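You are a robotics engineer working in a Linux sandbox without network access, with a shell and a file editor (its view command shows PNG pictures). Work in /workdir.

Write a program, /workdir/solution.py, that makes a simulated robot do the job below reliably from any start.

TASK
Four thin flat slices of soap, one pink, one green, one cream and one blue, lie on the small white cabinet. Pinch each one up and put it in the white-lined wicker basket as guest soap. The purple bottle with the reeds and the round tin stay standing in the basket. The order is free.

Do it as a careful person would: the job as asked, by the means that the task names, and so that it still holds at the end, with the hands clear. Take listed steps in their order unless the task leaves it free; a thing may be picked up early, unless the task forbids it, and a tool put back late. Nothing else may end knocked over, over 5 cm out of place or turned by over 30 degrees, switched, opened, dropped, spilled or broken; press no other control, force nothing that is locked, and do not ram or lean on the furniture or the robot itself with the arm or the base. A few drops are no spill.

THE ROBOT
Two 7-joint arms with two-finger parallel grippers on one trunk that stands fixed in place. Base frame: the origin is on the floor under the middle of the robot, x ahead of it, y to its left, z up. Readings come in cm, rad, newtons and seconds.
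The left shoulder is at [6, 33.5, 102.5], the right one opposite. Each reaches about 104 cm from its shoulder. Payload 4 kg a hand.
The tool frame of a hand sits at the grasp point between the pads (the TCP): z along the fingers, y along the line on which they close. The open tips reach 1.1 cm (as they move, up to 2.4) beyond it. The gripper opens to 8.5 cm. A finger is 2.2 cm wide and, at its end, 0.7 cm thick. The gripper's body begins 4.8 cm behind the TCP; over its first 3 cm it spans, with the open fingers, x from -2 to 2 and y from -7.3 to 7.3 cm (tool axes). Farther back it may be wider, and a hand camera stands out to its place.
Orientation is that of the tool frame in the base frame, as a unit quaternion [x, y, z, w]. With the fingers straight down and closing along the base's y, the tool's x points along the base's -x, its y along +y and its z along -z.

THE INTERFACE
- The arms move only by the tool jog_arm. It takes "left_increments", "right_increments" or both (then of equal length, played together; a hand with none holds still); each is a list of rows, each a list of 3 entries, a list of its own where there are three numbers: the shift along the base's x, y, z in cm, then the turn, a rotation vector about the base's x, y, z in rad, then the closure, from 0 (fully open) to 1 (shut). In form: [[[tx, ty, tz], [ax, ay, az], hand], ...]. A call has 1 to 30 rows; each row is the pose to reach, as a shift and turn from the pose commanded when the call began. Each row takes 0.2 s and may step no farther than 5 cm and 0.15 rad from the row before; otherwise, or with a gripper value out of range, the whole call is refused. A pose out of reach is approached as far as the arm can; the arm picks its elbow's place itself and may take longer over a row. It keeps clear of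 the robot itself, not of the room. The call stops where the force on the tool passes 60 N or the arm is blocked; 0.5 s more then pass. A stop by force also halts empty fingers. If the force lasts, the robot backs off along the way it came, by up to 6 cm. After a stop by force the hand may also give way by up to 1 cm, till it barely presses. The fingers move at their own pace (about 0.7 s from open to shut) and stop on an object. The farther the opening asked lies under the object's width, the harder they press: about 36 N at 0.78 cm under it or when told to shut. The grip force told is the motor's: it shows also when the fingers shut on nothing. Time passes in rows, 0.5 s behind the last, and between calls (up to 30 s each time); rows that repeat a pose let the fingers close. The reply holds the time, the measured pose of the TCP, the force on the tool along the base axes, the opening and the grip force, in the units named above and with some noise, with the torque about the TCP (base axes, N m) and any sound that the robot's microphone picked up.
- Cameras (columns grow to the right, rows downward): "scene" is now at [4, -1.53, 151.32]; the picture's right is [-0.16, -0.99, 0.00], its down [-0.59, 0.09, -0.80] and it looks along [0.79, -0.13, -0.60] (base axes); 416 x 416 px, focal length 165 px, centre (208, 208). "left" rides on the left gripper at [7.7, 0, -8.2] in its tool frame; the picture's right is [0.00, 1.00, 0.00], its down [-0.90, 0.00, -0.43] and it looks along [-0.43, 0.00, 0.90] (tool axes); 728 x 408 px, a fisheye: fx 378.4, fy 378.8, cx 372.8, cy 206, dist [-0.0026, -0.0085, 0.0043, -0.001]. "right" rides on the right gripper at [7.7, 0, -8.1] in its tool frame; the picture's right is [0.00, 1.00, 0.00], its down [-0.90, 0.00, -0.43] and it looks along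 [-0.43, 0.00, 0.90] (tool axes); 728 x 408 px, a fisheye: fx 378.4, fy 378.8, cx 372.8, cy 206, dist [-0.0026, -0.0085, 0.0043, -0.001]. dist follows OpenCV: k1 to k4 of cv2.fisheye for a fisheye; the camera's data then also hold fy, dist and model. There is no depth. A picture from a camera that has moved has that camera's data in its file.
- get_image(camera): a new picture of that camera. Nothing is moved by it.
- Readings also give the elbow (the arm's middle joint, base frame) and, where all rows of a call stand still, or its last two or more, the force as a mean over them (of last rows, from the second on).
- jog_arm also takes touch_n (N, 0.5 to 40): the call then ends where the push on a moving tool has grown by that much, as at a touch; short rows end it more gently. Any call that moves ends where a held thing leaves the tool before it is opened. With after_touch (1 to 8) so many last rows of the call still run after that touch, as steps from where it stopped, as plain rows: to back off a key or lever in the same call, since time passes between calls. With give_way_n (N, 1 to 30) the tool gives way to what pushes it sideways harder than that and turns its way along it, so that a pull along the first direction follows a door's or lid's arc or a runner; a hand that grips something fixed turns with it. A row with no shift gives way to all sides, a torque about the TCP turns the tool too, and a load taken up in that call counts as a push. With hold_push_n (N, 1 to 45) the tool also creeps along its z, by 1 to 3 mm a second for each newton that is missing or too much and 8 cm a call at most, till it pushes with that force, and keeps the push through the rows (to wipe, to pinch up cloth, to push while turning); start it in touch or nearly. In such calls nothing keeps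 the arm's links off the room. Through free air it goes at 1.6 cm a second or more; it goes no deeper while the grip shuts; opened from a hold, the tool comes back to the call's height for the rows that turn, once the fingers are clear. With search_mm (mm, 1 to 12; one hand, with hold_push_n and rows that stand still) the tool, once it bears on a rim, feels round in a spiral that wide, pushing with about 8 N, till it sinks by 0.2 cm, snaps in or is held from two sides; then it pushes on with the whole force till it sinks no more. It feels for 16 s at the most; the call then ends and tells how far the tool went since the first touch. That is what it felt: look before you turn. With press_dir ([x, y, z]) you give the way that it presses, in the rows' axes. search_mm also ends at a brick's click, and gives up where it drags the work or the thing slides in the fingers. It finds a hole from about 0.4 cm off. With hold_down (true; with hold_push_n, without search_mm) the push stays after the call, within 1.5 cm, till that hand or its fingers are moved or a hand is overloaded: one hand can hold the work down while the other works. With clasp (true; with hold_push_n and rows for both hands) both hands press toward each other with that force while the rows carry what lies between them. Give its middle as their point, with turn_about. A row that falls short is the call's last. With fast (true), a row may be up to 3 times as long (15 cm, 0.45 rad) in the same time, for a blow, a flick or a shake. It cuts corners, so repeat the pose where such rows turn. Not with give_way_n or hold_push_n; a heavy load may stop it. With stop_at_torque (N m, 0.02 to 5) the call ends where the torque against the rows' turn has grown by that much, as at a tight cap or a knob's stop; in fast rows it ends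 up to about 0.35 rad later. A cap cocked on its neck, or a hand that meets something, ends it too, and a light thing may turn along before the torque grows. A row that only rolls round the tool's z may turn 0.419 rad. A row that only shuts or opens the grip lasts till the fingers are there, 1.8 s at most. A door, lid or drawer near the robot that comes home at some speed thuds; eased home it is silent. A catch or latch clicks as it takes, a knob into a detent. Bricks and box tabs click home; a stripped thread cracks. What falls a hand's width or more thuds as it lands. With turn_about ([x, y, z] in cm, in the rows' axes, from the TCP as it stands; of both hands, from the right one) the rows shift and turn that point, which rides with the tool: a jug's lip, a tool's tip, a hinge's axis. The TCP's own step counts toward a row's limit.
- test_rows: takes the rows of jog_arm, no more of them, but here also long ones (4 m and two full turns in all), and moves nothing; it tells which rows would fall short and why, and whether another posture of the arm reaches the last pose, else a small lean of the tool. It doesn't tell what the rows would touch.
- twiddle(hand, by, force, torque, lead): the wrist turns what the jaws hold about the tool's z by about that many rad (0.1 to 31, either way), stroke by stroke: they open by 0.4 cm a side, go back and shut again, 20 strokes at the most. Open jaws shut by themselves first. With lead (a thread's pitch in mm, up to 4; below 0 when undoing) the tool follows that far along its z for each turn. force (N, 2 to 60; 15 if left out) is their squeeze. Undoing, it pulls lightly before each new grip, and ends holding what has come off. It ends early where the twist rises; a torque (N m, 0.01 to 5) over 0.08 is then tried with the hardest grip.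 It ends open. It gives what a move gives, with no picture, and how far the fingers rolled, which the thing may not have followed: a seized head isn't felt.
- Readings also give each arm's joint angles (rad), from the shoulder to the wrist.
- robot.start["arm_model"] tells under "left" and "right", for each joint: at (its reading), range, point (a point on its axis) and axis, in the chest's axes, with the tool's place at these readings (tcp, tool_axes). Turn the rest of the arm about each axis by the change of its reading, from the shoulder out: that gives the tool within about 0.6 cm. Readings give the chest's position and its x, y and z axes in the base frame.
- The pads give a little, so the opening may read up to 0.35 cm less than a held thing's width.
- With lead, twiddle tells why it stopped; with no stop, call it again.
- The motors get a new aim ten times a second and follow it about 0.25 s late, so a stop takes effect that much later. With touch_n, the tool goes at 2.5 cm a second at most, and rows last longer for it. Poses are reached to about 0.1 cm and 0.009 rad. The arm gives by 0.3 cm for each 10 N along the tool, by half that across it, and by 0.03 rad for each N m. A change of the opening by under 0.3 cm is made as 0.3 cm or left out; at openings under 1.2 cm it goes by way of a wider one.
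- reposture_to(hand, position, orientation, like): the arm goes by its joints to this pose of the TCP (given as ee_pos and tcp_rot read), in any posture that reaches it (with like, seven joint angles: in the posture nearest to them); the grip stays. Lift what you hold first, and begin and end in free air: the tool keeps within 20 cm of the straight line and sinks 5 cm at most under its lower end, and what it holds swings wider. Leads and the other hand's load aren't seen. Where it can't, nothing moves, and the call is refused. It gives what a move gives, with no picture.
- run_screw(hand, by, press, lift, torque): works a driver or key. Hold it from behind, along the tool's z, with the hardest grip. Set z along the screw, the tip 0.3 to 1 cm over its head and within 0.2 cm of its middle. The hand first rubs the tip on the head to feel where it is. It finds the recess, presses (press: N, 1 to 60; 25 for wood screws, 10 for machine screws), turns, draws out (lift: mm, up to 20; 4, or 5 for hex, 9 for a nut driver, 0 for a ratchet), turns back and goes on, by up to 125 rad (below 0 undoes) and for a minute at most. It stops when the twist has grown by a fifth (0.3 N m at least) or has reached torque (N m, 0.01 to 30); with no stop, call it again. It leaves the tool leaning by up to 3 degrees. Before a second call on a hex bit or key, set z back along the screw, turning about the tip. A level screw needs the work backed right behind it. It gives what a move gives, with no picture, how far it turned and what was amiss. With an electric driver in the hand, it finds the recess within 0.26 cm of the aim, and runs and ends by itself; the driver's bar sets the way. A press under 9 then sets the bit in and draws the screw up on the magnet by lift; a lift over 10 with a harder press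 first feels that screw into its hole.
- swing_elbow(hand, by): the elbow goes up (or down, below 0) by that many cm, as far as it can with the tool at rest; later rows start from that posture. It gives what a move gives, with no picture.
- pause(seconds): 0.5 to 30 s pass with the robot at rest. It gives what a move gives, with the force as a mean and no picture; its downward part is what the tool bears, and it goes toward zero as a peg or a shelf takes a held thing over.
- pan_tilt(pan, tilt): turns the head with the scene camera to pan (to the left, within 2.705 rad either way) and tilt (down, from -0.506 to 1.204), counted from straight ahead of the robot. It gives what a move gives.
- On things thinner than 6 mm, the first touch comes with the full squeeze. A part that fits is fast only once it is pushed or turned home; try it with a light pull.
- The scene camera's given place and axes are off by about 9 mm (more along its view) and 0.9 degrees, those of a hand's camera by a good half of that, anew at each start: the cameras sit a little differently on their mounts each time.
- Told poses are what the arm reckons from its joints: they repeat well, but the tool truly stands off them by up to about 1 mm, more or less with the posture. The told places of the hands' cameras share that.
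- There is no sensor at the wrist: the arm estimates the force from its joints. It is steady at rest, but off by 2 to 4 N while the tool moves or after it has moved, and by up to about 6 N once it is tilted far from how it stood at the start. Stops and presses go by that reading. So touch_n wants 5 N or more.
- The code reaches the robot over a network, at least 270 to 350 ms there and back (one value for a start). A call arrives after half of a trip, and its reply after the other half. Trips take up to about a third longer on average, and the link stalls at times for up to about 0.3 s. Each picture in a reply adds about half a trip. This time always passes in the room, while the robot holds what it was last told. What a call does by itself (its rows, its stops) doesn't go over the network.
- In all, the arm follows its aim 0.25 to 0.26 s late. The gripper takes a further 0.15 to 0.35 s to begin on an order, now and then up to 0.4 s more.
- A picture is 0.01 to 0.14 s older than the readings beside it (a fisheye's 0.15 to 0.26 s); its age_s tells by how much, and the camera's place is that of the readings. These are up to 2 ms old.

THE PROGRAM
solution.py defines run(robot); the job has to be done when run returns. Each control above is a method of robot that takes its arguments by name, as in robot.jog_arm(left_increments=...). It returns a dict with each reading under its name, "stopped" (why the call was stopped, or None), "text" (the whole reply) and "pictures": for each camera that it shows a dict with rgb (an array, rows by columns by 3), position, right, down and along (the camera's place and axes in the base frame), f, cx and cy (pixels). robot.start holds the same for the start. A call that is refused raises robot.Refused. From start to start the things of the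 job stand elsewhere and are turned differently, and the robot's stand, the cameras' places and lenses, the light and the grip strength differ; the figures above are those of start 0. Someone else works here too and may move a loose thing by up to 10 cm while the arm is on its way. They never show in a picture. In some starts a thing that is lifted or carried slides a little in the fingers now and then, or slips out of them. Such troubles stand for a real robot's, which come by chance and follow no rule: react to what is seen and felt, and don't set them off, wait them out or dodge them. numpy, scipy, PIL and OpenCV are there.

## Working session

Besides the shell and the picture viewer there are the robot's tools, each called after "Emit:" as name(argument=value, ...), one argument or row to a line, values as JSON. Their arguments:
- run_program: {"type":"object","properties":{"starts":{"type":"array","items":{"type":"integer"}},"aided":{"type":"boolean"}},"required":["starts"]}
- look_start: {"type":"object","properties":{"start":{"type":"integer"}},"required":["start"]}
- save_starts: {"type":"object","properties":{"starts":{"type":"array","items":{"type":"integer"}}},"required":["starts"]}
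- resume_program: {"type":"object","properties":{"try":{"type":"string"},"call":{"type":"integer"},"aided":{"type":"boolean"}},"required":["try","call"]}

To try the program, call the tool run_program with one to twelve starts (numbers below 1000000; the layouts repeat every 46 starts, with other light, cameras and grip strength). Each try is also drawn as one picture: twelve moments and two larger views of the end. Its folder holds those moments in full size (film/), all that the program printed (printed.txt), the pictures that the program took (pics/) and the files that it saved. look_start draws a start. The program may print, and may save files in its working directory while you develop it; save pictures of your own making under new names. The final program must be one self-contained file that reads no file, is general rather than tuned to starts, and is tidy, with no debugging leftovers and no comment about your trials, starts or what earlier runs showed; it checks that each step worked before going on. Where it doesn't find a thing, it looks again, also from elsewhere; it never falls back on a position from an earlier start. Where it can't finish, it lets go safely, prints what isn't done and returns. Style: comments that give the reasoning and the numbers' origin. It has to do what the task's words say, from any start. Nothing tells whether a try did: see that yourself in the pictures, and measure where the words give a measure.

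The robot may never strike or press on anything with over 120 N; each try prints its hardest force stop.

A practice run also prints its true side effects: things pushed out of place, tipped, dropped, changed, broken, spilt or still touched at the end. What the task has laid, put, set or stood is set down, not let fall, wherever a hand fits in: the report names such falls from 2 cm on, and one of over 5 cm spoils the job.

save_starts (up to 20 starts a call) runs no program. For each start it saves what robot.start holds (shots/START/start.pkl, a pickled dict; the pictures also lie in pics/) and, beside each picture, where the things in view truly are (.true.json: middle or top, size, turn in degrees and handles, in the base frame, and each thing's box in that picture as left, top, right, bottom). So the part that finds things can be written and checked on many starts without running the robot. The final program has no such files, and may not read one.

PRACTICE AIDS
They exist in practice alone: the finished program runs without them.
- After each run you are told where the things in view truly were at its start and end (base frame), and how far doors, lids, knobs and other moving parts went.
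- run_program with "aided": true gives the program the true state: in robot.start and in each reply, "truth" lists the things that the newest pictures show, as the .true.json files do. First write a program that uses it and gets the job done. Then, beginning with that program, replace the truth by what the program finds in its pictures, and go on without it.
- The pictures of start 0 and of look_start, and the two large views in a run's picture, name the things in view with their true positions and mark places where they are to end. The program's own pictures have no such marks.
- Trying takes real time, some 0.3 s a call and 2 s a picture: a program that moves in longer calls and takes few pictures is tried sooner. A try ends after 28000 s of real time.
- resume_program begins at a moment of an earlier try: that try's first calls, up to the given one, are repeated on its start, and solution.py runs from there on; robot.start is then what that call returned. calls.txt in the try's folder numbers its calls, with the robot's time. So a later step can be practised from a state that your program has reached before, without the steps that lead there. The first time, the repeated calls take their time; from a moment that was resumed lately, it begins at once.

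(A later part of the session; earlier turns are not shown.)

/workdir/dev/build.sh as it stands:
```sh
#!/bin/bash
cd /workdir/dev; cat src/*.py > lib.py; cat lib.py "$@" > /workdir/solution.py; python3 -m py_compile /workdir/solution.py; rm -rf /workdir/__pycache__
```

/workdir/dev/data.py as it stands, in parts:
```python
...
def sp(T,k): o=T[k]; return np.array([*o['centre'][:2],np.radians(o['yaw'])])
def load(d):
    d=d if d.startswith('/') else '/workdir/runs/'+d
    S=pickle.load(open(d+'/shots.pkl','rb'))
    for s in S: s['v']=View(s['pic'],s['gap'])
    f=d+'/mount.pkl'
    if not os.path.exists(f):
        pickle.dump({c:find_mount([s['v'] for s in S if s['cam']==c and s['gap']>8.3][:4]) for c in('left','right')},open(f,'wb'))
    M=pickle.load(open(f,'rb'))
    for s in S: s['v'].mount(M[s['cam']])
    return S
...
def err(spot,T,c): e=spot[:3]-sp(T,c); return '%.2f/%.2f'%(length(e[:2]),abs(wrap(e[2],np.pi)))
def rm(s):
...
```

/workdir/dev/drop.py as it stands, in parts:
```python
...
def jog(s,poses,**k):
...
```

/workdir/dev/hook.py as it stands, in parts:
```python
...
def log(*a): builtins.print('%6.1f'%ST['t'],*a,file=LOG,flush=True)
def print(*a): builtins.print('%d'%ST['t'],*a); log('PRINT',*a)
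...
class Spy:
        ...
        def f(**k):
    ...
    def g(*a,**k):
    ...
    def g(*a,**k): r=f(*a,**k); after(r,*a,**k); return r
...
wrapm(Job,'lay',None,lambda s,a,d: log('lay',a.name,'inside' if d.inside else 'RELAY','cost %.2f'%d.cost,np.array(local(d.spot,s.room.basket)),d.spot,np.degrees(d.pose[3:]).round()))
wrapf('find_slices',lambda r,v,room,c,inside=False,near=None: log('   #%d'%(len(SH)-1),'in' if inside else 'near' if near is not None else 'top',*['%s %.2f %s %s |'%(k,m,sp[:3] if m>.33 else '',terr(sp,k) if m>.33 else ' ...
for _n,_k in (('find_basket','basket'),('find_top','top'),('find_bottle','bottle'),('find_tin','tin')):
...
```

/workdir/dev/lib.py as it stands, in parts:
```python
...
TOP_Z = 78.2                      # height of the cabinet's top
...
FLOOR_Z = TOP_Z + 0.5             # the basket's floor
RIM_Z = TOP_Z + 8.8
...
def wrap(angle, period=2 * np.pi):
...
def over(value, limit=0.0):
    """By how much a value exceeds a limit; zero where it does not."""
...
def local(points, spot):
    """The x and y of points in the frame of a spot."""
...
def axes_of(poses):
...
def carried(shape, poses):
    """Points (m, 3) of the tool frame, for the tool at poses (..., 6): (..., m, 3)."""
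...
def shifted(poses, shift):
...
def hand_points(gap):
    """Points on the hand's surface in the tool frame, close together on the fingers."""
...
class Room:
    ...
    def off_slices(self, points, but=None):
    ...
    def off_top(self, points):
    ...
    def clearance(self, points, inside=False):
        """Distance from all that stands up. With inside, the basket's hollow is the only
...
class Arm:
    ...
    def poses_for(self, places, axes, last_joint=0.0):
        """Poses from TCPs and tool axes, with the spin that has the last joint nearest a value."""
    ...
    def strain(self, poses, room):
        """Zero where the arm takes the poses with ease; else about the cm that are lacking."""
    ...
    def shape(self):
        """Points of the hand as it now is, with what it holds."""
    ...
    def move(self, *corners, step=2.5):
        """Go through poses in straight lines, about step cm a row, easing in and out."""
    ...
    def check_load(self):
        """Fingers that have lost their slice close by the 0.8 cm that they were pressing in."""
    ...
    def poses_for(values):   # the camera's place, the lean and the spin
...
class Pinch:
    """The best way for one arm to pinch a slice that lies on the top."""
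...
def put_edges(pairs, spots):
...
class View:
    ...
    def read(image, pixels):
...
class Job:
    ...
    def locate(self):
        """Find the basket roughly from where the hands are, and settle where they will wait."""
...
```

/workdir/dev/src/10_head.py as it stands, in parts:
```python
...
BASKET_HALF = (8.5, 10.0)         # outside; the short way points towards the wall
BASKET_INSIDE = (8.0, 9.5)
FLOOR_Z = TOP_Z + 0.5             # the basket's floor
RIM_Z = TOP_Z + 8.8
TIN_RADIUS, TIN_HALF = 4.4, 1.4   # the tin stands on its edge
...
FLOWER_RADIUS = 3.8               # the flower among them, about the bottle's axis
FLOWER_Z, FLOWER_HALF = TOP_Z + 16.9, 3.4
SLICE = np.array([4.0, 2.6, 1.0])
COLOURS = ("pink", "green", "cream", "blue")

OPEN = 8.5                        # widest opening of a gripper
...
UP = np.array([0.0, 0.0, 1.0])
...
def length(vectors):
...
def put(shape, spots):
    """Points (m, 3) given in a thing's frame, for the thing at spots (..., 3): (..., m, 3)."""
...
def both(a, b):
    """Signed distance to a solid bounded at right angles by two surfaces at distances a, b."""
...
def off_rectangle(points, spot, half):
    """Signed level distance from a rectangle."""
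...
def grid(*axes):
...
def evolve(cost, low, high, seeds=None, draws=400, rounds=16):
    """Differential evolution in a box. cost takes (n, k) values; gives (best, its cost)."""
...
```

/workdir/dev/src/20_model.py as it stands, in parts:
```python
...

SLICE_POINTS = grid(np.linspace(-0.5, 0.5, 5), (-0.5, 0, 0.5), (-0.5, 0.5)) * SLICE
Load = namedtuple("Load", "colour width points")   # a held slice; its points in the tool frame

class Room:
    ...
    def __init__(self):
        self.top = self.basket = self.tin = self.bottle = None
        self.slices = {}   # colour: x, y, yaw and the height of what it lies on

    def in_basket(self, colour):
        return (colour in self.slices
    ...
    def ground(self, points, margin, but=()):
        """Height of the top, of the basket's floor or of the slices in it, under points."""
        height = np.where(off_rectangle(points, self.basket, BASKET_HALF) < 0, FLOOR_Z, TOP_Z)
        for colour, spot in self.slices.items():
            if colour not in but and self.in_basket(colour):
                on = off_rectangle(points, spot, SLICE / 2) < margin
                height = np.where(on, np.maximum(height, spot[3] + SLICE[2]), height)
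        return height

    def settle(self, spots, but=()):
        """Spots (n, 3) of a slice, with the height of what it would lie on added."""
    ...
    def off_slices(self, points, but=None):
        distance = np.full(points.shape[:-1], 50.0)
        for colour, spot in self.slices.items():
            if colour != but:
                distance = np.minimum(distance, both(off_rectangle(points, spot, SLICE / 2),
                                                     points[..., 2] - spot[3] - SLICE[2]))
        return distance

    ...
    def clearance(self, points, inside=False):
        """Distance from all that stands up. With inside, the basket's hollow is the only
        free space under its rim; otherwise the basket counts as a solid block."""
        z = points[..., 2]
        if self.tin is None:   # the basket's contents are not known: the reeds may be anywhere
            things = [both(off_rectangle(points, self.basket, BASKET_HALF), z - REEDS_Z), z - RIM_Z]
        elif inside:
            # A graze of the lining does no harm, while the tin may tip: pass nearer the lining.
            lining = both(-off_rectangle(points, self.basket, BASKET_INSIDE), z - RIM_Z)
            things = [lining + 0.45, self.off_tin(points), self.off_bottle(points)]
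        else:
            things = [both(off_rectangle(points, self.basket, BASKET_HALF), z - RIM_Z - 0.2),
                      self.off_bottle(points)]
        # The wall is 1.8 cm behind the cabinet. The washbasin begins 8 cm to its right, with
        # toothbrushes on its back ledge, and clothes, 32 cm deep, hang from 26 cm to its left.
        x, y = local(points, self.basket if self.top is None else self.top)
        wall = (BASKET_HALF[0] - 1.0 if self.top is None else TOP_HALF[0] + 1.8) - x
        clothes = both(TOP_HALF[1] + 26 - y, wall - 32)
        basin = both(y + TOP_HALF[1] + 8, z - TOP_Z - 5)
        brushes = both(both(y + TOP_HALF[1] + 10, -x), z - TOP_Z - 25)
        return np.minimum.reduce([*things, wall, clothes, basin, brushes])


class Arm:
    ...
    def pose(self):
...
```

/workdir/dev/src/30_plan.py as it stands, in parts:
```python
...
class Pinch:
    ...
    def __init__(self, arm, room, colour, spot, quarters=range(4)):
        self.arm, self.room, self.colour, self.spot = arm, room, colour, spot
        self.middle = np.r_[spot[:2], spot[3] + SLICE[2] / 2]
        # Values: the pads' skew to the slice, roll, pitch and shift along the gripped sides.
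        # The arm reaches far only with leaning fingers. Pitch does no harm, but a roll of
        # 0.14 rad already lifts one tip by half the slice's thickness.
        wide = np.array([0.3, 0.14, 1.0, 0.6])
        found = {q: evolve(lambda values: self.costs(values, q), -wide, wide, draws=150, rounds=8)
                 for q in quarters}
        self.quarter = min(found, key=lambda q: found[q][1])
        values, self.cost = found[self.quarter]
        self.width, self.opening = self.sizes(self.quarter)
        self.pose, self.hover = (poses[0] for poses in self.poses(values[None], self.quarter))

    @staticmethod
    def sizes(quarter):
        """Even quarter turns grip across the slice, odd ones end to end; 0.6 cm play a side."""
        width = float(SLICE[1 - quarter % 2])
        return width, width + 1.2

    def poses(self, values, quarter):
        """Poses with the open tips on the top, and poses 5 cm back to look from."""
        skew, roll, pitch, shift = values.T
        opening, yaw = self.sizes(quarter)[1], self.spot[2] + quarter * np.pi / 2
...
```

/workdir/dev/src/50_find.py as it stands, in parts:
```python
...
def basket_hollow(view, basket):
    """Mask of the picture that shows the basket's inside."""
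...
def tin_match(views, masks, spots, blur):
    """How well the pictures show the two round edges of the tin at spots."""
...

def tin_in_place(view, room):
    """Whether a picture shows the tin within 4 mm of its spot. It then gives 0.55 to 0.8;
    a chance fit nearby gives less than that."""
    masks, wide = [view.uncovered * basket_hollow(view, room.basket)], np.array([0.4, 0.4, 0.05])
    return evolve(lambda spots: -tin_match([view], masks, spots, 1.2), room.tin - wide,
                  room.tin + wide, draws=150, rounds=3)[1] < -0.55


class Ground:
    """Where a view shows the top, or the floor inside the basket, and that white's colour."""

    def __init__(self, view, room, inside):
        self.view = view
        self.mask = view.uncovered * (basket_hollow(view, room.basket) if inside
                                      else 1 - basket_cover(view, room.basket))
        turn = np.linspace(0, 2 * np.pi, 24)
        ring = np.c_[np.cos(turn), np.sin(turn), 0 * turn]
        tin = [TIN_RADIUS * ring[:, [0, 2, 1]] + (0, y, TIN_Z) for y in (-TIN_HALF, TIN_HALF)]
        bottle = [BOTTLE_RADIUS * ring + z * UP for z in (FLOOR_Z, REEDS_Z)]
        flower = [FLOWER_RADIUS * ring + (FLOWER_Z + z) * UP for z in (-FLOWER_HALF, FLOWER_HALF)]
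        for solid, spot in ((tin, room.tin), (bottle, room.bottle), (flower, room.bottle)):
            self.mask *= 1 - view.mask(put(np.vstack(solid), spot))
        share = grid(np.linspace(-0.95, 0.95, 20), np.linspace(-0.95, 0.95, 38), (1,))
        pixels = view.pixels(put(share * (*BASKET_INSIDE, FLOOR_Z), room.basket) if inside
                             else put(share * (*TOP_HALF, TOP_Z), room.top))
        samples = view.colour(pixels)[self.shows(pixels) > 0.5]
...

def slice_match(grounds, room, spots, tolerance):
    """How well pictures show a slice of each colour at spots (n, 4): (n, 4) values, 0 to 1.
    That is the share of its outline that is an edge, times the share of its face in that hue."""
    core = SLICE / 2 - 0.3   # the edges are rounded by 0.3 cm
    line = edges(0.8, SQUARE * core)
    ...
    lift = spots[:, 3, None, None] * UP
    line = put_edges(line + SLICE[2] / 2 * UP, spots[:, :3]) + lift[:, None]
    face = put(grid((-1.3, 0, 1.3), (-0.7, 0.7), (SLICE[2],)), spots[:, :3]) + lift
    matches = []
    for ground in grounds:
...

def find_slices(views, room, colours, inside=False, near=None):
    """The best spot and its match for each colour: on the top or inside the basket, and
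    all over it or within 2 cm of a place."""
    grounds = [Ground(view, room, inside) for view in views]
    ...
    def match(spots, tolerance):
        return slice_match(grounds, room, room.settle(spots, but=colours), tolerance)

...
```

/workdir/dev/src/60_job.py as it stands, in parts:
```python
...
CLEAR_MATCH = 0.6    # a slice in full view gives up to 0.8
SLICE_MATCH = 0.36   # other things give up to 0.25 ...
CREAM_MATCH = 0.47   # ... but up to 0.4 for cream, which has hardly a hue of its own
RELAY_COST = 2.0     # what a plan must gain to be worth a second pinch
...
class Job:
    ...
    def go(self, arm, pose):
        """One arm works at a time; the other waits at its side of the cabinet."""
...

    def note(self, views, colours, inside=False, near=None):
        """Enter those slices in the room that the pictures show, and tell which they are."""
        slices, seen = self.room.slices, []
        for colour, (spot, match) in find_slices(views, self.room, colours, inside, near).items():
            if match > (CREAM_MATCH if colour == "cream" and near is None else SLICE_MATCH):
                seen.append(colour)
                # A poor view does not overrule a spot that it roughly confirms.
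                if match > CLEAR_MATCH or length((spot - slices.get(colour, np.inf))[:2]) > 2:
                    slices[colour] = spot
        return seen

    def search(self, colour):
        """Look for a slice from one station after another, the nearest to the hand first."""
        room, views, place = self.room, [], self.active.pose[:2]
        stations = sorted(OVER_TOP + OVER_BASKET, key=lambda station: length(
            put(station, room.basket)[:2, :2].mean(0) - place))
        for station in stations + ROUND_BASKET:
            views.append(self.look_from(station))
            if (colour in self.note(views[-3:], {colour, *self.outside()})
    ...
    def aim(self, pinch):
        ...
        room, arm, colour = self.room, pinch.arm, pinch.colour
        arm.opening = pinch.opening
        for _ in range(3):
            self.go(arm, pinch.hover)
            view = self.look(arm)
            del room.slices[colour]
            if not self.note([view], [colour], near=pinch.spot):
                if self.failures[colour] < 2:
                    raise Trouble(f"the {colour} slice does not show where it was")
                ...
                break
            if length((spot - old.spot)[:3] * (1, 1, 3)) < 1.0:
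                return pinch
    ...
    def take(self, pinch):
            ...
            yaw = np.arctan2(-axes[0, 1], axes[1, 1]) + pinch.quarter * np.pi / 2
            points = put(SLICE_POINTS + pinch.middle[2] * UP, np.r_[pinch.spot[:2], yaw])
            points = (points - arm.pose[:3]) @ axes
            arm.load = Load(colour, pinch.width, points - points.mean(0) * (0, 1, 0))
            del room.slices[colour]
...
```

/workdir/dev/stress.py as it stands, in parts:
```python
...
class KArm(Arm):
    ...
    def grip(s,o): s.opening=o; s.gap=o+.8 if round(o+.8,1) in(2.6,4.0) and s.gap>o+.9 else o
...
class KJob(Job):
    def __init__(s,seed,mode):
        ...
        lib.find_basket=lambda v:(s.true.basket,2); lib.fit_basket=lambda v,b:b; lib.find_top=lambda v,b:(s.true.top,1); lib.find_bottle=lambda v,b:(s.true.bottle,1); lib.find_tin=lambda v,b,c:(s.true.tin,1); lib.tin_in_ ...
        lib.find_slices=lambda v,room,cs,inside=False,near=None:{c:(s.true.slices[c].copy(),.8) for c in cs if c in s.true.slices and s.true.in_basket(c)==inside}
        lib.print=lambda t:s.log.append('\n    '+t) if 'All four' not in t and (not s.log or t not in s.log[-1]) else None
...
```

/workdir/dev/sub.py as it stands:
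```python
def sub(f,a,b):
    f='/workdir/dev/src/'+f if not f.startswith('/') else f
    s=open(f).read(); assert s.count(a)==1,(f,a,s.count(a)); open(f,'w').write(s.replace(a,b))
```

```bash
cd /workdir/dev && cp -r src /tmp/src_before_stance && python3 - <<'E'
from sub import sub
s=open('src/50_find.py').read()
a=s[s.index('def tin_in_place'):s.index('class Ground')]
sub('50_find.py',a,'''def tin_in_place(view, room):
    """Whether a picture shows half of the tin's outline within 4 mm of its spot, and no
    clearly better fit farther off."""
    masks = [view.uncovered * basket_hollow(view, room.basket)]
    near, far = (-evolve(lambda spots: -tin_match([view], masks, spots, 1.2),
                         room.tin - wide, room.tin + wide, draws=draws, rounds=4)[1]
                 for wide, draws in (((0.4, 0.4, 0.05), 150), ((2, 2, 0.1), 1500)))
    return near > max(0.5, far - 0.05)


''')
sub('50_find.py','''        flower = [FLOWER_RADIUS * ring + (FLOWER_Z + z) * UP for z in (-FLOWER_HALF, FLOWER_HALF)]
''','''        # The flower is cream itself, so it is left out with a wide margin.
        flower = [(FLOWER_RADIUS + 1.5) * ring + (FLOWER_Z + z * FLOWER_HALF) * UP for z in (-1, 1)]
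''')
sub('50_find.py','def slice_match(grounds, room, spots, tolerance):','def slice_match(grounds, room, spots, size, tolerance):')
sub('50_find.py','    core = SLICE / 2 - 0.3 ','    core = size / 2 - 0.3 ')
sub('50_find.py','put_edges(line + SLICE[2] / 2 * UP,','put_edges(line + size[2] / 2 * UP,')
sub('50_find.py','''    face = put(grid((-1.3, 0, 1.3), (-0.7, 0.7), (SLICE[2],)), spots[:, :3]) + lift
''','''    across = ((-0.7, 0.7), (1.0,)) if size[1] > size[2] else ((0,), (1.0, 2.0))
    face = put(grid((-1.3, 0, 1.3), *across), spots[:, :3]) + lift
''')
sub('50_find.py','''def find_slices(views, room, colours, inside=False, near=None):
    """The best spot and its match for each colour: on the top or inside the basket, and
    all over it or within 2 cm of a place."""''','''def find_slices(views, room, colours, size, inside, near):
    """The best spot of a slice of a size, and its match, for each colour: on the top or
    inside the basket, and all over it or within 2 cm of a place."""''')
sub('50_find.py','room.settle(spots, but=colours), tolerance)','room.settle(spots, but=colours), size, tolerance)')
sub('10_head.py','''SLICE = np.array([4.0, 2.6, 1.0])
''','''SLICE = np.array([4.0, 2.6, 1.0])
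ON_EDGE = SLICE[[0, 2, 1]]        # how a slice may come to stand if it falls
''')
sub('20_model.py','''SLICE_POINTS = grid(np.linspace(-0.5, 0.5, 5), (-0.5, 0, 0.5), (-0.5, 0.5)) * SLICE
''','''CUBE_POINTS = grid(np.linspace(-0.5, 0.5, 5), (-0.5, 0, 0.5), (-0.5, 0.5))
SLICE_POINTS = CUBE_POINTS * SLICE
''')
sub('20_model.py','''        self.slices = {}   # colour: x, y, yaw and the height of what it lies on
''','''        self.slices = {}   # colour: x, y, yaw and the height of what it lies on
        self.sizes = dict.fromkeys(COLOURS, SLICE)   # length, width and height, as each lies
''')
sub('20_model.py','''                on = off_rectangle(points, spot, SLICE / 2) < margin
                height = np.where(on, np.maximum(height, spot[3] + SLICE[2]), height)
''','''                on = off_rectangle(points, spot, self.sizes[colour] / 2) < margin
                height = np.where(on, np.maximum(height, spot[3] + self.sizes[colour][2]), height)
''')
sub('20_model.py','''                distance = np.minimum(distance, both(off_rectangle(points, spot, SLICE / 2),
                                                     points[..., 2] - spot[3] - SLICE[2]))
''','''                size = self.sizes[colour]
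                distance = np.minimum(distance, both(off_rectangle(points, spot, size / 2),
                                                     points[..., 2] - spot[3] - size[2]))
''')
sub('30_plan.py','''        self.middle = np.r_[spot[:2], spot[3] + SLICE[2] / 2]
''','''        self.size = room.sizes[colour]
        self.middle = np.r_[spot[:2], spot[3] + self.size[2] / 2]
''')
sub('30_plan.py','''    @staticmethod
    def sizes(quarter):''','''    def widths(self, quarter):''')
sub('30_plan.py','float(SLICE[1 - quarter % 2])','float(self.size[1 - quarter % 2])')
t=open('src/30_plan.py').read().replace('self.sizes(','self.widths('); open('src/30_plan.py','w').write(t)
s=open('src/60_job.py').read()
a=s[s.index('    def note(self'):s.index('    def search(self')]
sub('60_job.py',a,'''    def note(self, views, colours, inside=False, near=None):
        """Enter those slices in the room that the pictures show, and tell which they are."""
        room, seen = self.room, {}
        upset = [colour for colour in colours if self.failures[colour]]
        for size, sought in ((SLICE, colours), (ON_EDGE, upset)):
            found = find_slices(views, room, sought, size, inside, near) if sought else {}
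            for colour, (spot, match) in found.items():
                least = CREAM_MATCH if colour == "cream" and near is None else SLICE_MATCH
                if match <= seen.get(colour, least):
                    continue
                seen[colour] = match
                # A poor view does not overrule a sound spot that it roughly confirms.
                if (match > CLEAR_MATCH or colour in upset or colour not in room.slices
                        or length((spot - room.slices[colour])[:2]) > 2):
                    room.slices[colour], room.sizes[colour] = spot, size
        return seen

''')
sub('60_job.py','''        arm.opening = pinch.opening
        for _ in range(3):
''','''        for _ in range(3):
            arm.opening = pinch.opening
''')
sub('60_job.py','''            if length((spot - old.spot)[:3] * (1, 1, 3)) < 1.0:''','''            if length((spot - old.spot)[:3] * (1, 1, 3)) < 1.0 and pinch.width == old.width:''')
sub('60_job.py','''            points = put(SLICE_POINTS + pinch.middle[2] * UP, np.r_[pinch.spot[:2], yaw])
            points = (points - arm.pose[:3]) @ axes
''','''            points = put(CUBE_POINTS * pinch.size, (0, 0, yaw)) + pinch.middle
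            points = (points - arm.pose[:3]) @ axes
''')
sub('60_job.py','''        self.go(arm, pinch.hover)
        try:
''','''        self.go(arm, pinch.hover)
        if abs(arm.gap - pinch.opening) > 0.3:
            arm.grip(pinch.opening)
        try:
''')
sub('/workdir/dev/hook.py',"lambda r,v,room,c,inside=False,near=None: log('   #%d'%(len(SH)-1),'in' if inside","lambda r,v,room,c,size,inside,near: log('   #%d'%(len(SH)-1),'EDGE' if size[2]>2 else 'in' if inside")
sub('/workdir/dev/stress.py',"cs,inside=False,near=None:","cs,size,inside,near:")
E
./build.sh hook.py; cat > t12.py <<'E'
from data import *
for d,col in(('018_start29','cream'),('018_start33','blue'),('018_start60','blue'),('018_start60','cream'),('018_start32','pink'),('018_start30','blue')):
    S=load(d); I=[k for k,s in enumerate(S) if s['tag']=='search '+col][:6]; print(d,col)
    for n,k in enumerate(I):
        r=rm(S[k]); r.sizes=dict.fromkeys(COLOURS,SLICE); V=[S[i]['v'] for i in I[max(0,n-2):n+1]]; out=[]
        for ins in(False,True):
            for size in(SLICE,ON_EDGE):
                spot,m=find_slices(V,r,[col],size,ins,None)[col]; out.append('%.2f %-10s'%(m,err(spot,S[k]['truth'],col) if m>.33 else ''))
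        print('  ',k,*out)
E
python3 t12.py
```

```text
018_start29 cream
   13 0.36 30.79/0.94 0.62 0.41/0.03  0.42 23.72/0.26 0.36 23.96/0.55
   14 0.30            0.53 0.41/0.02  0.41 22.96/0.12 0.35 22.54/0.19
   15 0.30            0.53 0.41/0.02  0.40 22.96/0.10 0.30           
   16 0.34 11.22/0.54 0.50 0.16/0.08  0.40 22.96/0.10 0.40 25.02/0.21
   17 0.38 1.02/0.18  0.39 23.38/1.21 0.27            0.37 25.16/0.19
   18 0.38 1.02/0.18  0.39 1.10/0.03  0.29            0.48 22.82/1.23
018_start33 blue
   8 0.20            0.72 0.21/0.01  0.00            0.00           
   9 0.30            0.61 0.13/0.01  0.00            0.00           
   10 0.30            0.70 0.24/0.02  0.00            0.00           
   11 0.30            0.61 0.57/0.02  0.00            0.00           
   12 0.23            0.59 0.24/0.03  0.08            0.17           
   13 0.23            0.39 0.06/0.03  0.08            0.11           
018_start60 blue
   8 0.00            0.00            0.00            0.00           
   9 0.00            0.00            0.00            0.00           
   10 0.00            0.00            0.00            0.00           
   11 0.00            0.00            0.00            0.00           
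   12 0.00            0.00            0.01            0.05           
   13 0.00            0.00            0.01            0.05           
018_start60 cream
   22 0.23            0.31            0.39 23.11/1.54 0.74 14.46/0.17
   23 0.23            0.26            0.39 22.55/0.20 0.34 22.34/1.56
   24 0.28            0.30            0.39 15.17/0.16 0.65 14.40/0.17
   25 0.32            0.34 30.25/0.03 0.39 15.17/0.16 0.61 14.16/0.24
   26 0.32            0.30            0.39 15.18/0.17 0.61 14.15/0.24
   27 0.32            0.35 10.25/0.29 0.33            0.46 21.92/0.57
018_start32 pink
   8 0.15            0.15            0.26            0.55 0.24/0.12 
   9 0.13            0.13            0.20            0.62 0.04/0.00 
   10 0.13            0.13            0.22            0.62 0.06/0.01 
   11 0.07            0.06            0.23            0.62 0.05/0.00 
   12 0.07            0.06            0.25            0.42 0.15/0.06 
   13 0.04            0.05            0.27            0.38 0.73/0.13 
018_start30 blue
   13 0.80 0.25/0.06  0.28            0.00            0.00           
   25 0.68 7.80/0.06  0.23            0.69 0.15/0.02  0.24           
```

```bash
cd /workdir/dev && python3 - <<'E'
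from sub import sub
sub('60_job.py','''CREAM_MATCH = 0.47   # ... but up to 0.4 for cream,''','''CREAM_MATCH = 0.5    # ... but up to 0.45 for cream,''')
E
cat > edge.py <<'E'

# dev only: stand slices on edge on the top to exercise the recovery code
FAULT=dict(done=set())
_init=Job.__init__
def init(s,r):
    _init(s,r)
    for c in ('pink','green','cream'):
        for a in s.arms:
            for q in range(4): s.failures[c,a,q]+=(4 if q%2==0 else 0)
Job.__init__=init
_take=Job.take
def take(s,p):
    _take(s,p); a=p.arm
    if p.quarter%2 and p.colour not in FAULT['done']:
        FAULT['done'].add(p.colour)
        for k in list(s.failures):
            if isinstance(k,tuple) and k[0]==p.colour: del s.failures[k]
        mid=a.load.points.mean(0); ax=axes_of(a.pose); best=None
        for yaw in np.arange(-1.5,1.6,.25):
          for ang in (-1.25,1.25):
            A=Rotation.from_rotvec(UP*yaw).as_matrix()@Rotation.from_rotvec(ax[:,1]*ang).as_matrix()@ax
            q=a.poses_for((np.r_[p.spot[:2],TOP_Z+2.6]-A@mid)[None],A[None])[0]; P=carried(a.shape(),q)
            c=a.strain(q[None],s.room)[0]+over(2-s.room.clearance(P).min())+over(.4-s.room.off_top(P).min())+over(.5-s.room.off_slices(P).min())+.01*abs(yaw)
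            if best is None or c<best[0]: best=c,q
        if best[0]>.3: return
        s.go(a,shifted(best[1],4*UP)); a.move(best[1]); o=a.opening; a.grip(o+1.8); a.move(shifted(a.pose,4*UP)); a.grip(o); print('INJECT edge',p.colour); a.check_load()
Job.take=take
E
./build.sh hook.py edge.py
```

```text
(no output)
```

Emit:
run_program(
  starts=[0,8,19],
  aided=true,
)

```text
start 0: the program ran to its end; ended at 425 s after 191 calls; force stops 0; side effects: none; picture: runs/019_start0/film.png
truly, at the start (base frame, cm): soap end middle [74.8, -15.5, 78.7], turned -2.0 degrees; wicker basket top [71.5, 4.5, 78.7], turned 0.0 degrees; soap end middle [65.4, -13.0, 78.7], turned 143.0 degrees; soap end middle [71.8, -10.2, 78.7], turned 20.0 degrees; soap end middle [69.0, 16.7, 78.7], turned 90.0 degrees; diffuser flower middle [75.1, -0.6, 88.9], turned -20.0 degrees
truly, at the end (base frame, cm): soap end middle [71.2, 10.7, 79.2], turned 87.0 degrees; wicker basket top [71.6, 4.6, 78.7], turned 0.0 degrees; soap end middle [74.5, 9.5, 79.9], turned 177.0 degrees; soap end middle [71.8, 11.3, 80.4], turned 177.0 degrees; soap end middle [76.8, 10.0, 79.2], turned 87.0 degrees; hair band middle [55.8, 54.5, 85.0], its own corners [[52.5, 54.3, 75.0], [56.7, 54.0, 74.6], [58.7, 55.8, 78.0], [54.2, 55.6, 77.5]], 11% lying open; sweatshirt middle [66.9, 61.8, 98.8], its own corners (two of the hem, then the upper outer ends) [[55.8, 74.8, 58.0], [78.8, 48.5, 69.1], [80.8, 70.3, 127.8], [69.2, 80.3, 126.9]], the middle of its top edge [73.8, 73.8, 127.8], 25% lying open; basin tap lever middle [75.0, -54.8, 92.1], turned to -0.0 degrees (shut 0.0, open 25.0); toothbrush middle [80.7, -41.9, 89.9], turned -23.0 degrees; tap head middle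 [79.3, -54.8, 90.9], turned to -0.0 degrees (shut -40.0, open 40.0); toothbrush middle [81.5, -38.1, 90.0], turned -59.0 degrees; toothbrush middle [82.5, -41.9, 89.8], turned 29.0 degrees; tongue cleaner middle [82.7, -37.0, 91.3], turned 1.0 degrees; soap pump middle [79.4, -63.6, 93.5], slid to -0.0 (shut 0.0, open 1.1); toothbrush holder middle [80.2, -39.5, 84.9], turned 0.0 degrees; pop-up plug middle [63.9, -54.5, 71.7], slid to -0.0 (shut 0.0, open 1.1)
truly, parts that move: basin tap lever turns from 0 (shut) to 25 (open) degrees: -0 at the start, -0 to -0 on the way, -0 at the end; tap head turns from -40 (shut) to 40 (open) degrees: -0 at the start, -0 to -0 on the way, -0 at the end; soap pump slides from 0 (shut) to 11 (open) mm: -0 at the start, -0 to -0 on the way, -0 at the end; pop-up plug slides from 0 (shut) to 11 (open) mm: -0 at the start, -0 to -0 on the way, -0 at the end
424 All four are in the basket.

start 8: the program ran to its end; ended at 403 s after 191 calls; force stops 0; side effects: none; picture: runs/019_start8/film.png
truly, at the start (base frame, cm): soap end middle [65.4, -15.3, 78.7], turned 176.0 degrees; wicker basket top [76.1, 4.5, 78.7], turned 0.0 degrees; soap end middle [77.3, -12.1, 78.7], turned 2.0 degrees; soap end middle [70.7, -14.2, 78.7], turned -102.0 degrees; soap end middle [73.6, 16.7, 78.7], turned 90.0 degrees
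truly, at the end (base frame, cm): soap end middle [81.7, 10.4, 81.0], turned -90.0 degrees; wicker basket top [76.3, 4.8, 78.7], turned -1.0 degrees; soap end middle [79.5, 11.6, 81.4], turned -1.0 degrees; soap end middle [77.2, 11.7, 79.2], turned -175.0 degrees; soap end middle [80.8, 10.7, 79.2], turned 99.0 degrees; hair band middle [55.8, 54.5, 85.0], its own corners [[52.5, 54.3, 75.0], [56.7, 54.0, 74.6], [58.7, 55.8, 78.0], [54.2, 55.6, 77.5]], 11% lying open; sweatshirt middle [66.9, 61.8, 98.8], its own corners (two of the hem, then the upper outer ends) [[55.8, 74.8, 58.0], [78.8, 48.5, 69.1], [80.8, 70.3, 127.8], [69.2, 80.3, 126.9]], the middle of its top edge [73.8, 73.8, 127.8], 25% lying open; basin tap lever middle [75.0, -54.8, 92.1], turned to -0.0 degrees (shut 0.0, open 25.0); toothbrush middle [80.7, -41.9, 89.9], turned -23.0 degrees; tap head middle [79.3, -54.8, 90.9], turned to -0.0 degrees (shut -40.0, open 40.0); toothbrush middle [81.5, -38.1, 90.0], turned -59.0 degrees; toothbrush middle [82.5, -41.9, 89.8], turned 29.0 degrees; tongue cleaner middle [82.7, -37.0, 91.3], turned 1.0 degrees; toothbrush holder middle [80.2, -39.5, 84.9], turned 0.0 degrees; soap pump middle [79.4, -63.6, 93.5], slid to -0.0 (shut 0.0, open 1.1); pop-up plug middle [63.9, -54.5, 71.7], slid to -0.0 (shut 0.0, open 1.1)
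truly, parts that move: basin tap lever turns from 0 (shut) to 25 (open) degrees: -0 at the start, -0 to -0 on the way, -0 at the end; tap head turns from -40 (shut) to 40 (open) degrees: -0 at the start, -0 to -0 on the way, -0 at the end; soap pump slides from 0 (shut) to 11 (open) mm: -0 at the start, -0 to -0 on the way, -0 at the end; pop-up plug slides from 0 (shut) to 11 (open) mm: -0 at the start, -0 to -0 on the way, -0 at the end
226 INJECT edge pink
226 Trouble: the pink slice slipped out of the fingers.
403 All four are in the basket.

start 19: the program ran to its end; ended at 380 s after 173 calls; force stops 0; side effects: none; picture: runs/019_start19/film.png
truly, at the start (base frame, cm): soap end middle [77.8, -10.6, 78.7], turned 144.0 degrees; soap end middle [70.3, -12.4, 78.7], turned -108.0 degrees; soap end middle [84.4, -11.2, 78.7], turned 143.0 degrees; soap end middle [78.4, 16.7, 78.7], turned 90.0 degrees
truly, at the end (base frame, cm): soap end middle [84.7, 10.2, 80.2], turned 168.0 degrees; wicker basket top [80.9, 4.5, 78.7], turned 0.0 degrees; soap end middle [81.8, 8.9, 79.2], turned -9.0 degrees; soap end middle [85.8, 10.4, 81.2], turned 167.0 degrees; soap end middle [85.4, 10.6, 79.2], turned 102.0 degrees; hair band middle [60.8, 54.5, 85.0], its own corners [[57.5, 54.3, 75.0], [61.7, 54.0, 74.6], [63.7, 55.8, 78.0], [59.2, 55.6, 77.5]], 11% lying open; sweatshirt middle [71.9, 61.8, 98.8], its own corners (two of the hem, then the upper outer ends) [[60.8, 74.8, 58.0], [83.8, 48.5, 69.1], [85.8, 70.3, 127.8], [74.2, 80.3, 126.9]], the middle of its top edge [78.8, 73.8, 127.8], 25% lying open; basin tap lever middle [80.0, -54.8, 92.1], turned to -0.0 degrees (shut 0.0, open 25.0); toothbrush middle [85.7,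 -41.9, 89.9], turned -23.0 degrees; tap head middle [84.3, -54.8, 90.9], turned to -0.0 degrees (shut -40.0, open 40.0); toothbrush middle [86.5, -38.1, 90.0], turned -59.0 degrees; toothbrush middle [87.5, -41.9, 89.8], turned 29.0 degrees
truly, parts that move: basin tap lever turns from 0 (shut) to 25 (open) degrees: -0 at the start, -0 to -0 on the way, -0 at the end; tap head turns from -40 (shut) to 40 (open) degrees: -0 at the start, -0 to -0 on the way, -0 at the end
379 All four are in the basket.
```

```bash
cd /workdir/dev && for d in ../runs/019_*; do echo == $d; grep -E "EDGE.*tilt 90|grip|feel|END|Error" $d/log.txt | tr -s ' ' | cut -c1-90 | awk '/EDGE/{p=8} p>0{print;p--}' | head -36; done
```

```text
== ../runs/019_start0
== ../runs/019_start19
== ../runs/019_start8
 234.5 #14 EDGE pink 0.47 [ 65.35 -15.13 1.79] err 0.15/0.08 dz -0.8 tilt 90 |
 245.3 #15 EDGE pink 0.73 [ 65.23 -15.22 1.89] err 0.13/0.02 dz -0.8 tilt 90 |
 255.6 feel -0.12 [-3.0, 0.8, 1.4] gap 2.2 NO TOUCH
 260.0 grip 0.2 -> 0.99 29.5
 287.4 feel -0.07 [-0.7, -0.7, -0.1] gap 0.99 stopped in row 18 (left hand): the force on 
 288.9 grip 0.2 -> 0.99 29.4
 292.3 grip 1.6 -> 1.6 0.0
 305.8 #17 EDGE pink 0.74 [81.49 10.65 1.53] err 0.10/0.08 dz -0.8 tilt 90 |
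 333.6 feel -0.11 [-1.3, 1.2, 6.1] gap 5.24 NO TOUCH
 337.5 grip 3.2 -> 4.0 32.8
 359.0 feel 0.58 [-1.3, 0.0, 1.7] gap 4.0 stopped in row 12 (right hand): the force on the
 360.5 grip 3.2 -> 4.0 32.7
 364.2 grip 4.6 -> 4.61 0.1
 403.0 END pink [81.7, 10.4, 81.0] -90.0 90
 403.0 END green [79.5, 11.6, 81.4] -1.0 42
```

```bash
cd /workdir/dev; cat > t13.py <<'E'
from data import *
import re
rows=[]
for d in sorted(glob.glob('/workdir/runs/01[679]_*')):
    S=pickle.load(open(d+'/shots.pkl','rb')); L=open(d+'/log.txt').read()
    m=re.search(r'(\S+) lay (\w+) inside',L); t0=float(m[1])
    J=[l for l in open(d+'/jog.txt') if l.startswith(m[2]) and float(l.split()[3])>t0][:5]
    P=[np.array(re.search(r'to \[(.*?)\]',l)[1].split(),float) for l in J]
    pose=P[2]; gap=float(re.search(r'gap (\S+)',J[4])[1])
    b0=[s for s in S if s['t']<=t0][-1]['truth']; b1=[s for s in S if s['t']>t0+5][0]['truth']; B=sp(b0,'basket'); est=[s for s in S if s['t']<=t0][-1]['room']['basket']
    H=hand_points(round(gap,1)); W=carried(H,pose); x,y=local(W,B)
    dx=both(8-x,W[:,2]-RIM_Z); dn=both(8+x,W[:,2]-RIM_Z); dy=both(9.5-y,W[:,2]-RIM_Z)
    mv=(sp(b1,'basket')-B)[:2]
    rows.append((length(mv),'%s %s %s far %.2f %s near %.2f left %.2f %s %s'%(d[-9:],m[2][0],mv,dx.min(),H[dx.argmin()].round(1),dn.min(),dy.min(),H[dy.argmin()].round(1),np.degrees(pose[3:]).round())))
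for r in sorted(rows,reverse=True): print(re.sub(' +',' ',r[1]))
E
python3 t13.py
```

```text
19_start8 l [0.2 0.3] far 0.43 [0.8 2.9 1.8] near 3.25 left 0.83 [ 8.9 -1.6 -7.5] [ -1. -23. 273.]
_start438 l [0.2 0.2] far 0.69 [0.8 2.9 1.8] near 2.99 left 0.85 [ 2. -3.4 -7. ] [ -1. -23. 273.]
6_start11 r [0.2 0.2] far 1.17 [-1.4 4.8 -2.7] near 2.55 left 0.65 [ 8.9 -1.6 -7.5] [ 0. -23. -87.]
_start391 l [0.1 0.1] far 0.73 [0.8 2.9 1.8] near 2.91 left 0.69 [ 2. -3.4 -7. ] [ -2. -24. 273.]
7_start52 l [0.1 0.1] far 1.06 [0.8 2.9 1.8] near 2.64 left 0.80 [ 8.9 -1.6 -7.5] [ -1. -23. 273.]
6_start15 l [0.1 0.1] far 0.54 [ 1.4 4.8 -2.7] near 3.17 left 0.85 [ 8.9 -1.6 -7.5] [ -2. -23. 273.]
19_start0 l [0.1 0.1] far 1.01 [0.8 2.9 1.8] near 2.67 left 0.76 [ 2. -3.4 -7. ] [ -2. -23. 273.]
16_start7 l [0.1 0.1] far 0.68 [0.8 2.9 1.8] near 3.02 left 1.07 [ 2. -3.1 -6.4] [ -2. -23. 273.]
_start533 l [0. 0.] far 0.91 [0.8 2.8 1.8] near 2.44 left 0.83 [ 2. -3.4 -7. ] [ -1. -27. 266.]
_start486 l [0. 0.] far 0.49 [ 1.4 4.8 -2.7] near 2.97 left 0.74 [ 8.9 -1.6 -7.5] [ -5. -23. 265.]
_start344 l [0. 0.] far 0.60 [-0.8 -2.8 1.8] near 2.50 left 0.49 [-5.4 2. -8. ] [ -8. -32. 88.]
_start297 l [0. 0.] far 0.92 [-0.8 -2.9 1.8] near 2.37 left 0.74 [-2. 3.8 -7.6] [ -7. -27. 82.]
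_start250 l [0. 0.] far 1.05 [-0.8 -2.9 1.8] near 2.30 left 0.84 [-2. 3.8 -7.6] [ -6. -26. 84.]
_start203 l [0. 0.] far 0.73 [ 1.4 4.8 -2.7] near 2.97 left 0.84 [ 8.9 -1.6 -7.5] [ -3. -23. 273.]
_start156 l [0. 0.] far 0.70 [-0.8 -2.9 1.8] near 2.58 left 0.81 [-2. 4.2 -8.2] [ -7. -27. 83.]
_start109 l [0. 0.] far 0.87 [ 1.4 4.8 -2.7] near 2.80 left 0.83 [ 8.9 -1.6 -7.5] [ -5. -23. 273.]
9_start19 l [0. 0.] far 0.63 [ 1.4 4.8 -2.7] near 3.07 left 0.87 [ 8.9 -1.6 -7.5] [ -3. -23. 273.]
7_start62 l [0. 0.] far 0.91 [0.8 2.9 1.8] near 2.59 left 0.79 [ 8.9 -1.6 -7.5] [ -2. -26. 272.]
6_start28 l [0. 0.] far 0.39 [-0.8 -2.9 1.8] near 2.83 left 0.93 [-2. 4.2 -8.2] [ -7. -28. 81.]
6_start25 l [0. 0.] far 1.20 [-0.8 -2.9 1.8] near 2.24 left 0.59 [-2. 4.2 -8.2] [ 14. -21. 123.]
6_start13 l [0. 0.] far 0.73 [-0.8 -2.9 1.8] near 2.28 left 0.74 [-1.4 6.6 -7.1] [ 3. -32. 80.]
16_start8 l [0. 0.] far 0.38 [-0.8 -2.9 1.8] near 2.64 left 0.89 [-2. 4.2 -8.2] [ 1. -32. 78.]
16_start6 l [0. 0.] far 0.64 [ 1.4 4.8 -2.7] near 3.02 left 0.72 [ 8.9 -1.6 -7.5] [ -2. -23. 272.]
16_start4 l [0. 0.] far 0.72 [-0.8 -2.9 1.8] near 2.52 left 1.02 [-2. 3.8 -7.6] [ -6. -28. 81.]
16_start1 r [0. 0.] far 0.65 [-0.8 -2.9 1.8] near 2.55 left 0.67 [-2. 4.2 -8.2] [ -3. -28. -277.]
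```

```bash
cd /workdir/dev && python3 - <<'E'
s=open('t13.py').read()
s=s[:s.index("    rows.append")]+'''    u=np.where(W[:,2]<RIM_Z,x+y,0); k=u.argmax()
    rows.append((length(mv),'%.1f:%.1f(%.1f,%.1f,z%.1f)'%(length(mv),u[k],x[k],y[k],W[k,2]-FLOOR_Z)))
print(*[r[1] for r in sorted(rows,reverse=True)])
'''
exec(s)
E
```

```text
0.4:15.4(7.5,7.8,z7.5) 0.3:15.2(7.3,7.9,z7.6) 0.3:14.9(6.8,8.1,z8.0) 0.1:15.2(7.2,8.0,z7.7) 0.1:14.8(6.9,7.9,z7.5) 0.1:15.2(7.5,7.8,z7.6) 0.1:15.0(7.3,7.7,z8.1) 0.1:14.9(7.0,7.9,z7.6) 0.0:15.2(7.4,7.8,z7.7) 0.0:15.1(7.3,7.8,z7.7) 0.0:15.0(7.4,7.6,z8.2) 0.0:14.9(7.1,7.8,z8.0) 0.0:14.5(6.9,7.6,z7.9) 0.0:13.9(7.5,6.4,z8.3) 0.0:13.9(7.1,6.7,z3.1) 0.0:13.7(6.8,6.9,z8.2) 0.0:13.6(6.8,6.8,z7.7) 0.0:13.5(7.5,6.0,z2.3) 0.0:13.4(7.0,6.4,z7.6) 0.0:13.2(6.8,6.4,z8.2) 0.0:13.1(7.3,5.8,z7.7) 0.0:13.1(7.1,6.0,z8.0) 0.0:13.0(6.8,6.2,z7.7) 0.0:12.9(7.0,5.9,z7.8) 0.0:12.4(6.8,5.6,z7.4)
```

```bash
cd /workdir/dev && python3 - <<'E'
from sub import sub
sub('10_head.py','''BASKET_INSIDE = (8.0, 9.5)
''','''BASKET_INSIDE = (8.0, 9.5)
BASKET_BEVEL = 2.6                # how much of each side a corner cuts off
''')
sub('20_model.py','''            # A graze of the lining does no harm, while the tin may tip: pass nearer the lining.
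            lining = both(-off_rectangle(points, self.basket, BASKET_INSIDE), z - RIM_Z)
''','''            a, b = (half - abs(at) for half, at in zip(BASKET_INSIDE, local(points, self.basket)))
            lining = both(np.minimum.reduce([a, b, (a + b - BASKET_BEVEL) / np.sqrt(2)]), z - RIM_Z)
            # A graze of the lining does no harm, while the tin may tip: pass nearer the lining.
''')
E
./build.sh hook.py; export OMP_NUM_THREADS=1 OPENBLAS_NUM_THREADS=1; (timeout 400 python3 stress.py 0 6 usual > /tmp/s1.txt 2>&1 & timeout 400 python3 stress.py 6 12 usual > /tmp/s2.txt 2>&1; wait); cat /tmp/s1.txt /tmp/s2.txt
```

```text
0 [55.7 59.9  0.8] 2.5 cL2:0.0 in:0.5/0 | pL0:0.0 in:1.3/0 | bL2:0.1 in:1.6/1 | gL2:3.5 in:2.7/1 | 37s
1 [78.8  4.5  0. ] 2.7 gL2:0.1 in:0.6/0 | bL2:0.3 in:1.6/1 | cL1:1.5 in:2.3/0 | pL1:1.6 in:3.2/1 | 37s
2 [73.7 -5.5  0. ] -2.7 gR2:0.0 in:0.4/0 | pR0:0.0 in:1.0/0 | bL2:0.1 in:1.7/1 | cR2:2.9 in:2.4/1 | 37s
3 [68.7 -5.5  0. ] 0.4 pR0:0.0 in:0.5/0 | cR2:0.0 in:1.3/0 | bL2:0.1 in:1.7/1 | gR0:0.2 in:2.5/1 | 38s
4 [83.8  4.5  0. ] -2.8 bL2:0.2 in:0.3/0 | pL2:0.3 in:1.8/0 | gL2:1.8 in:2.1/1 | cR1:6.6 relay:0.1 cL2:0.1 in:3.7/1 | 47s
5 [83.8 -5.5  0. ] -1.5 pL0:0.3 in:0.7/0 | bL0:0.5 in:2.0/1 | cR1:0.5 relay:0.1 cL2:0.2 in:3.6/0 | gR3:0.6 in:5.6/2 | 44s
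6 [78.8 -0.5  0. ] -0.9 bL2:0.1 in:0.3/0 | gL0:0.4 in:1.7/0 | pR2:0.0 in:2.3/1 | cL1:0.8 in:3.2/1 | 37s
7 [78.8  4.5  0. ] -1.9 bL2:0.1 in:0.3/0 | gL0:0.4 in:1.3/0 | cL3:0.4 in:2.1/1 | pR0:2.8 relay:0.2 pL0:0.0 in:3.6/0 | 47s
8 [78.8 -5.5  0. ] 1.7 cL2:0.1 in:0.5/0 | pR2:0.0 in:2.0/1 | bL2:0.2 in:2.3/0 | gR1:0.5 in:5.3/2 | 35s
9 [83.8 -0.5  0. ] 1.6 gL0:0.5 in:1.3/0 | bL0:1.3 in:2.1/1 | cL2:1.8 in:4.3/0 | pR2:0.2 relay:0.0 pL0:0.1 in:4.4/2 | 46s
10 [83.8 -5.5  0. ] -2.4 bL0:0.3 in:0.4/0 | cR2:0.1 in:1.9/1 | pR2:0.2 in:3.5/0 | gR1:0.6 in:5.5/2 | 37s
11 [73.7  4.5  0. ] -3.1 bL2:0.1 in:0.3/0 | pL0:0.1 in:1.2/0 | cL2:0.2 in:1.9/1 | gL1:1.9 in:4.0/1 | 34s
```

```bash
cd /workdir/dev && cat > t14.py <<'E'
from stress import *
side=sys.argv[1]; C=[]
for seed in range(70):
    j=KJob(seed,'usual'); j.locate(); r=j.true; r.slices={}; g=np.random.default_rng(seed+999)
    for k in range(2):
        y=g.uniform(17.2,18.5) if side=='left' else g.uniform(-18.3,-8.8)
        s=np.r_[put([(g.uniform(-9.2,9.2),y,0)],r.top)[0,:2],g.uniform(-3.14,3.14),TOP_Z]
        p=min((Pinch(a,r,'blue',s) for a in j.arms),key=lambda p:p.cost); C.append(p.cost)
        if p.cost>6: builtins.print(side,r.top,'b %.1f'%local(r.basket,r.top)[0],np.array(local(s,r.top)),'yaw %.0f'%np.degrees(wrap(s[2]-r.top[2],np.pi)),p.arm.name,p.quarter,'cost %.1f clr %.2f strain %.2f'%(p.cost,r.clearance(carried(hand_points(p.opening),p.pose)).min(),p.arm.strain(np.array([shifted(p.pose,UP),p.hover]),r).max()),flush=True)
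builtins.print(side,len(C),np.percentile(C,[50,90,95]))
E
export OMP_NUM_THREADS=1 OPENBLAS_NUM_THREADS=1; (timeout 550 python3 t14.py left > /tmp/s1.txt 2>&1 & timeout 550 python3 t14.py right > /tmp/s2.txt 2>&1; wait); cat /tmp/s1.txt /tmp/s2.txt
```

```text
left [83.8  4.5  0. ] b -2.8 [ 4.6 18.1] yaw 80 left 1 cost 39.8 clr -0.87 strain 0.00
left [78.8 -0.5  0. ] b -0.9 [ 7.9 17.3] yaw -77 left 2 cost 6.4 clr 0.22 strain 0.00
left [78.8 -5.5  0. ] b 1.7 [ 5.8 17.3] yaw 51 left 1 cost 26.2 clr -0.54 strain 0.00
left [78.8 -5.5  0. ] b 1.7 [ 1.6 17.5] yaw -38 left 2 cost 6.2 clr 0.22 strain 0.00
left [83.8 -0.5  0. ] b 1.6 [ 5.8 17.4] yaw 78 left 3 cost 52.3 clr -1.27 strain 0.00
left [83.8 -5.5  0. ] b -2.4 [ 6.  17.6] yaw 39 left 1 cost 14.7 clr 0.03 strain 0.01
left [83.8  4.5  0. ] b -1.7 [ 5.2 17.6] yaw 86 left 2 cost 48.4 clr 0.31 strain 2.42
left [83.8 -0.5  0. ] b 2.1 [ 3.9 17.8] yaw 86 left 2 cost 11.0 clr 0.67 strain 0.64
left [78.8  4.5  0. ] b -1.1 [ 2.  17.7] yaw 51 left 0 cost 10.8 clr 0.17 strain 0.11
left [78.8 -0.5  0. ] b -2.6 [ 7.7 17.2] yaw 32 left 1 cost 17.8 clr -0.08 strain 0.00
left [78.8  4.5  0. ] b -0.1 [ 7.5 17.6] yaw -33 left 0 cost 15.1 clr -0.15 strain 0.00
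left [83.8 -5.5  0. ] b -3.1 [ 7.5 17.2] yaw -3 left 2 cost 46.4 clr -0.83 strain 0.05
left [68.7 -0.5  0. ] b -1.6 [ 6.2 17.4] yaw -9 left 1 cost 6.0 clr 0.42 strain 0.00
left [83.8 -0.5  0. ] b -0.3 [ 9.  17.9] yaw 70 left 1 cost 25.2 clr -0.45 strain 0.00
left [73.7  4.5  0. ] b -1.3 [ 8.3 18.1] yaw 58 left 2 cost 15.4 clr -0.10 strain 0.00
left [83.8 -0.5  0. ] b 1.9 [ 5.2 18.3] yaw 76 left 1 cost 22.9 clr -0.29 strain 0.00
left [83.8 -0.5  0. ] b -2.6 [ 5.8 17.3] yaw 56 left 1 cost 36.3 clr -0.89 strain 0.00
left [83.8  4.5  0. ] b -1.9 [ 5.6 17.2] yaw -7 left 2 cost 48.1 clr -1.20 strain 0.00
left [78.8  4.5  0. ] b -0.1 [ 7.5 17.7] yaw 12 left 3 cost 6.2 clr 0.30 strain 0.00
left [78.8 -0.5  0. ] b -1.4 [ 5.4 17.7] yaw 77 left 0 cost 6.9 clr 0.55 strain 0.21
left [78.8 -0.5  0. ] b 0.6 [ 8.3 18.4] yaw 2 left 0 cost 34.4 clr -0.79 strain 0.00
left [78.8  4.5  0. ] b 1.3 [ 4.9 18.3] yaw 61 left 3 cost 9.1 clr 0.14 strain 0.00
left 140 [ 1.2 11.4 26.6]
right 140 [0.1 0.6 1.5]
```

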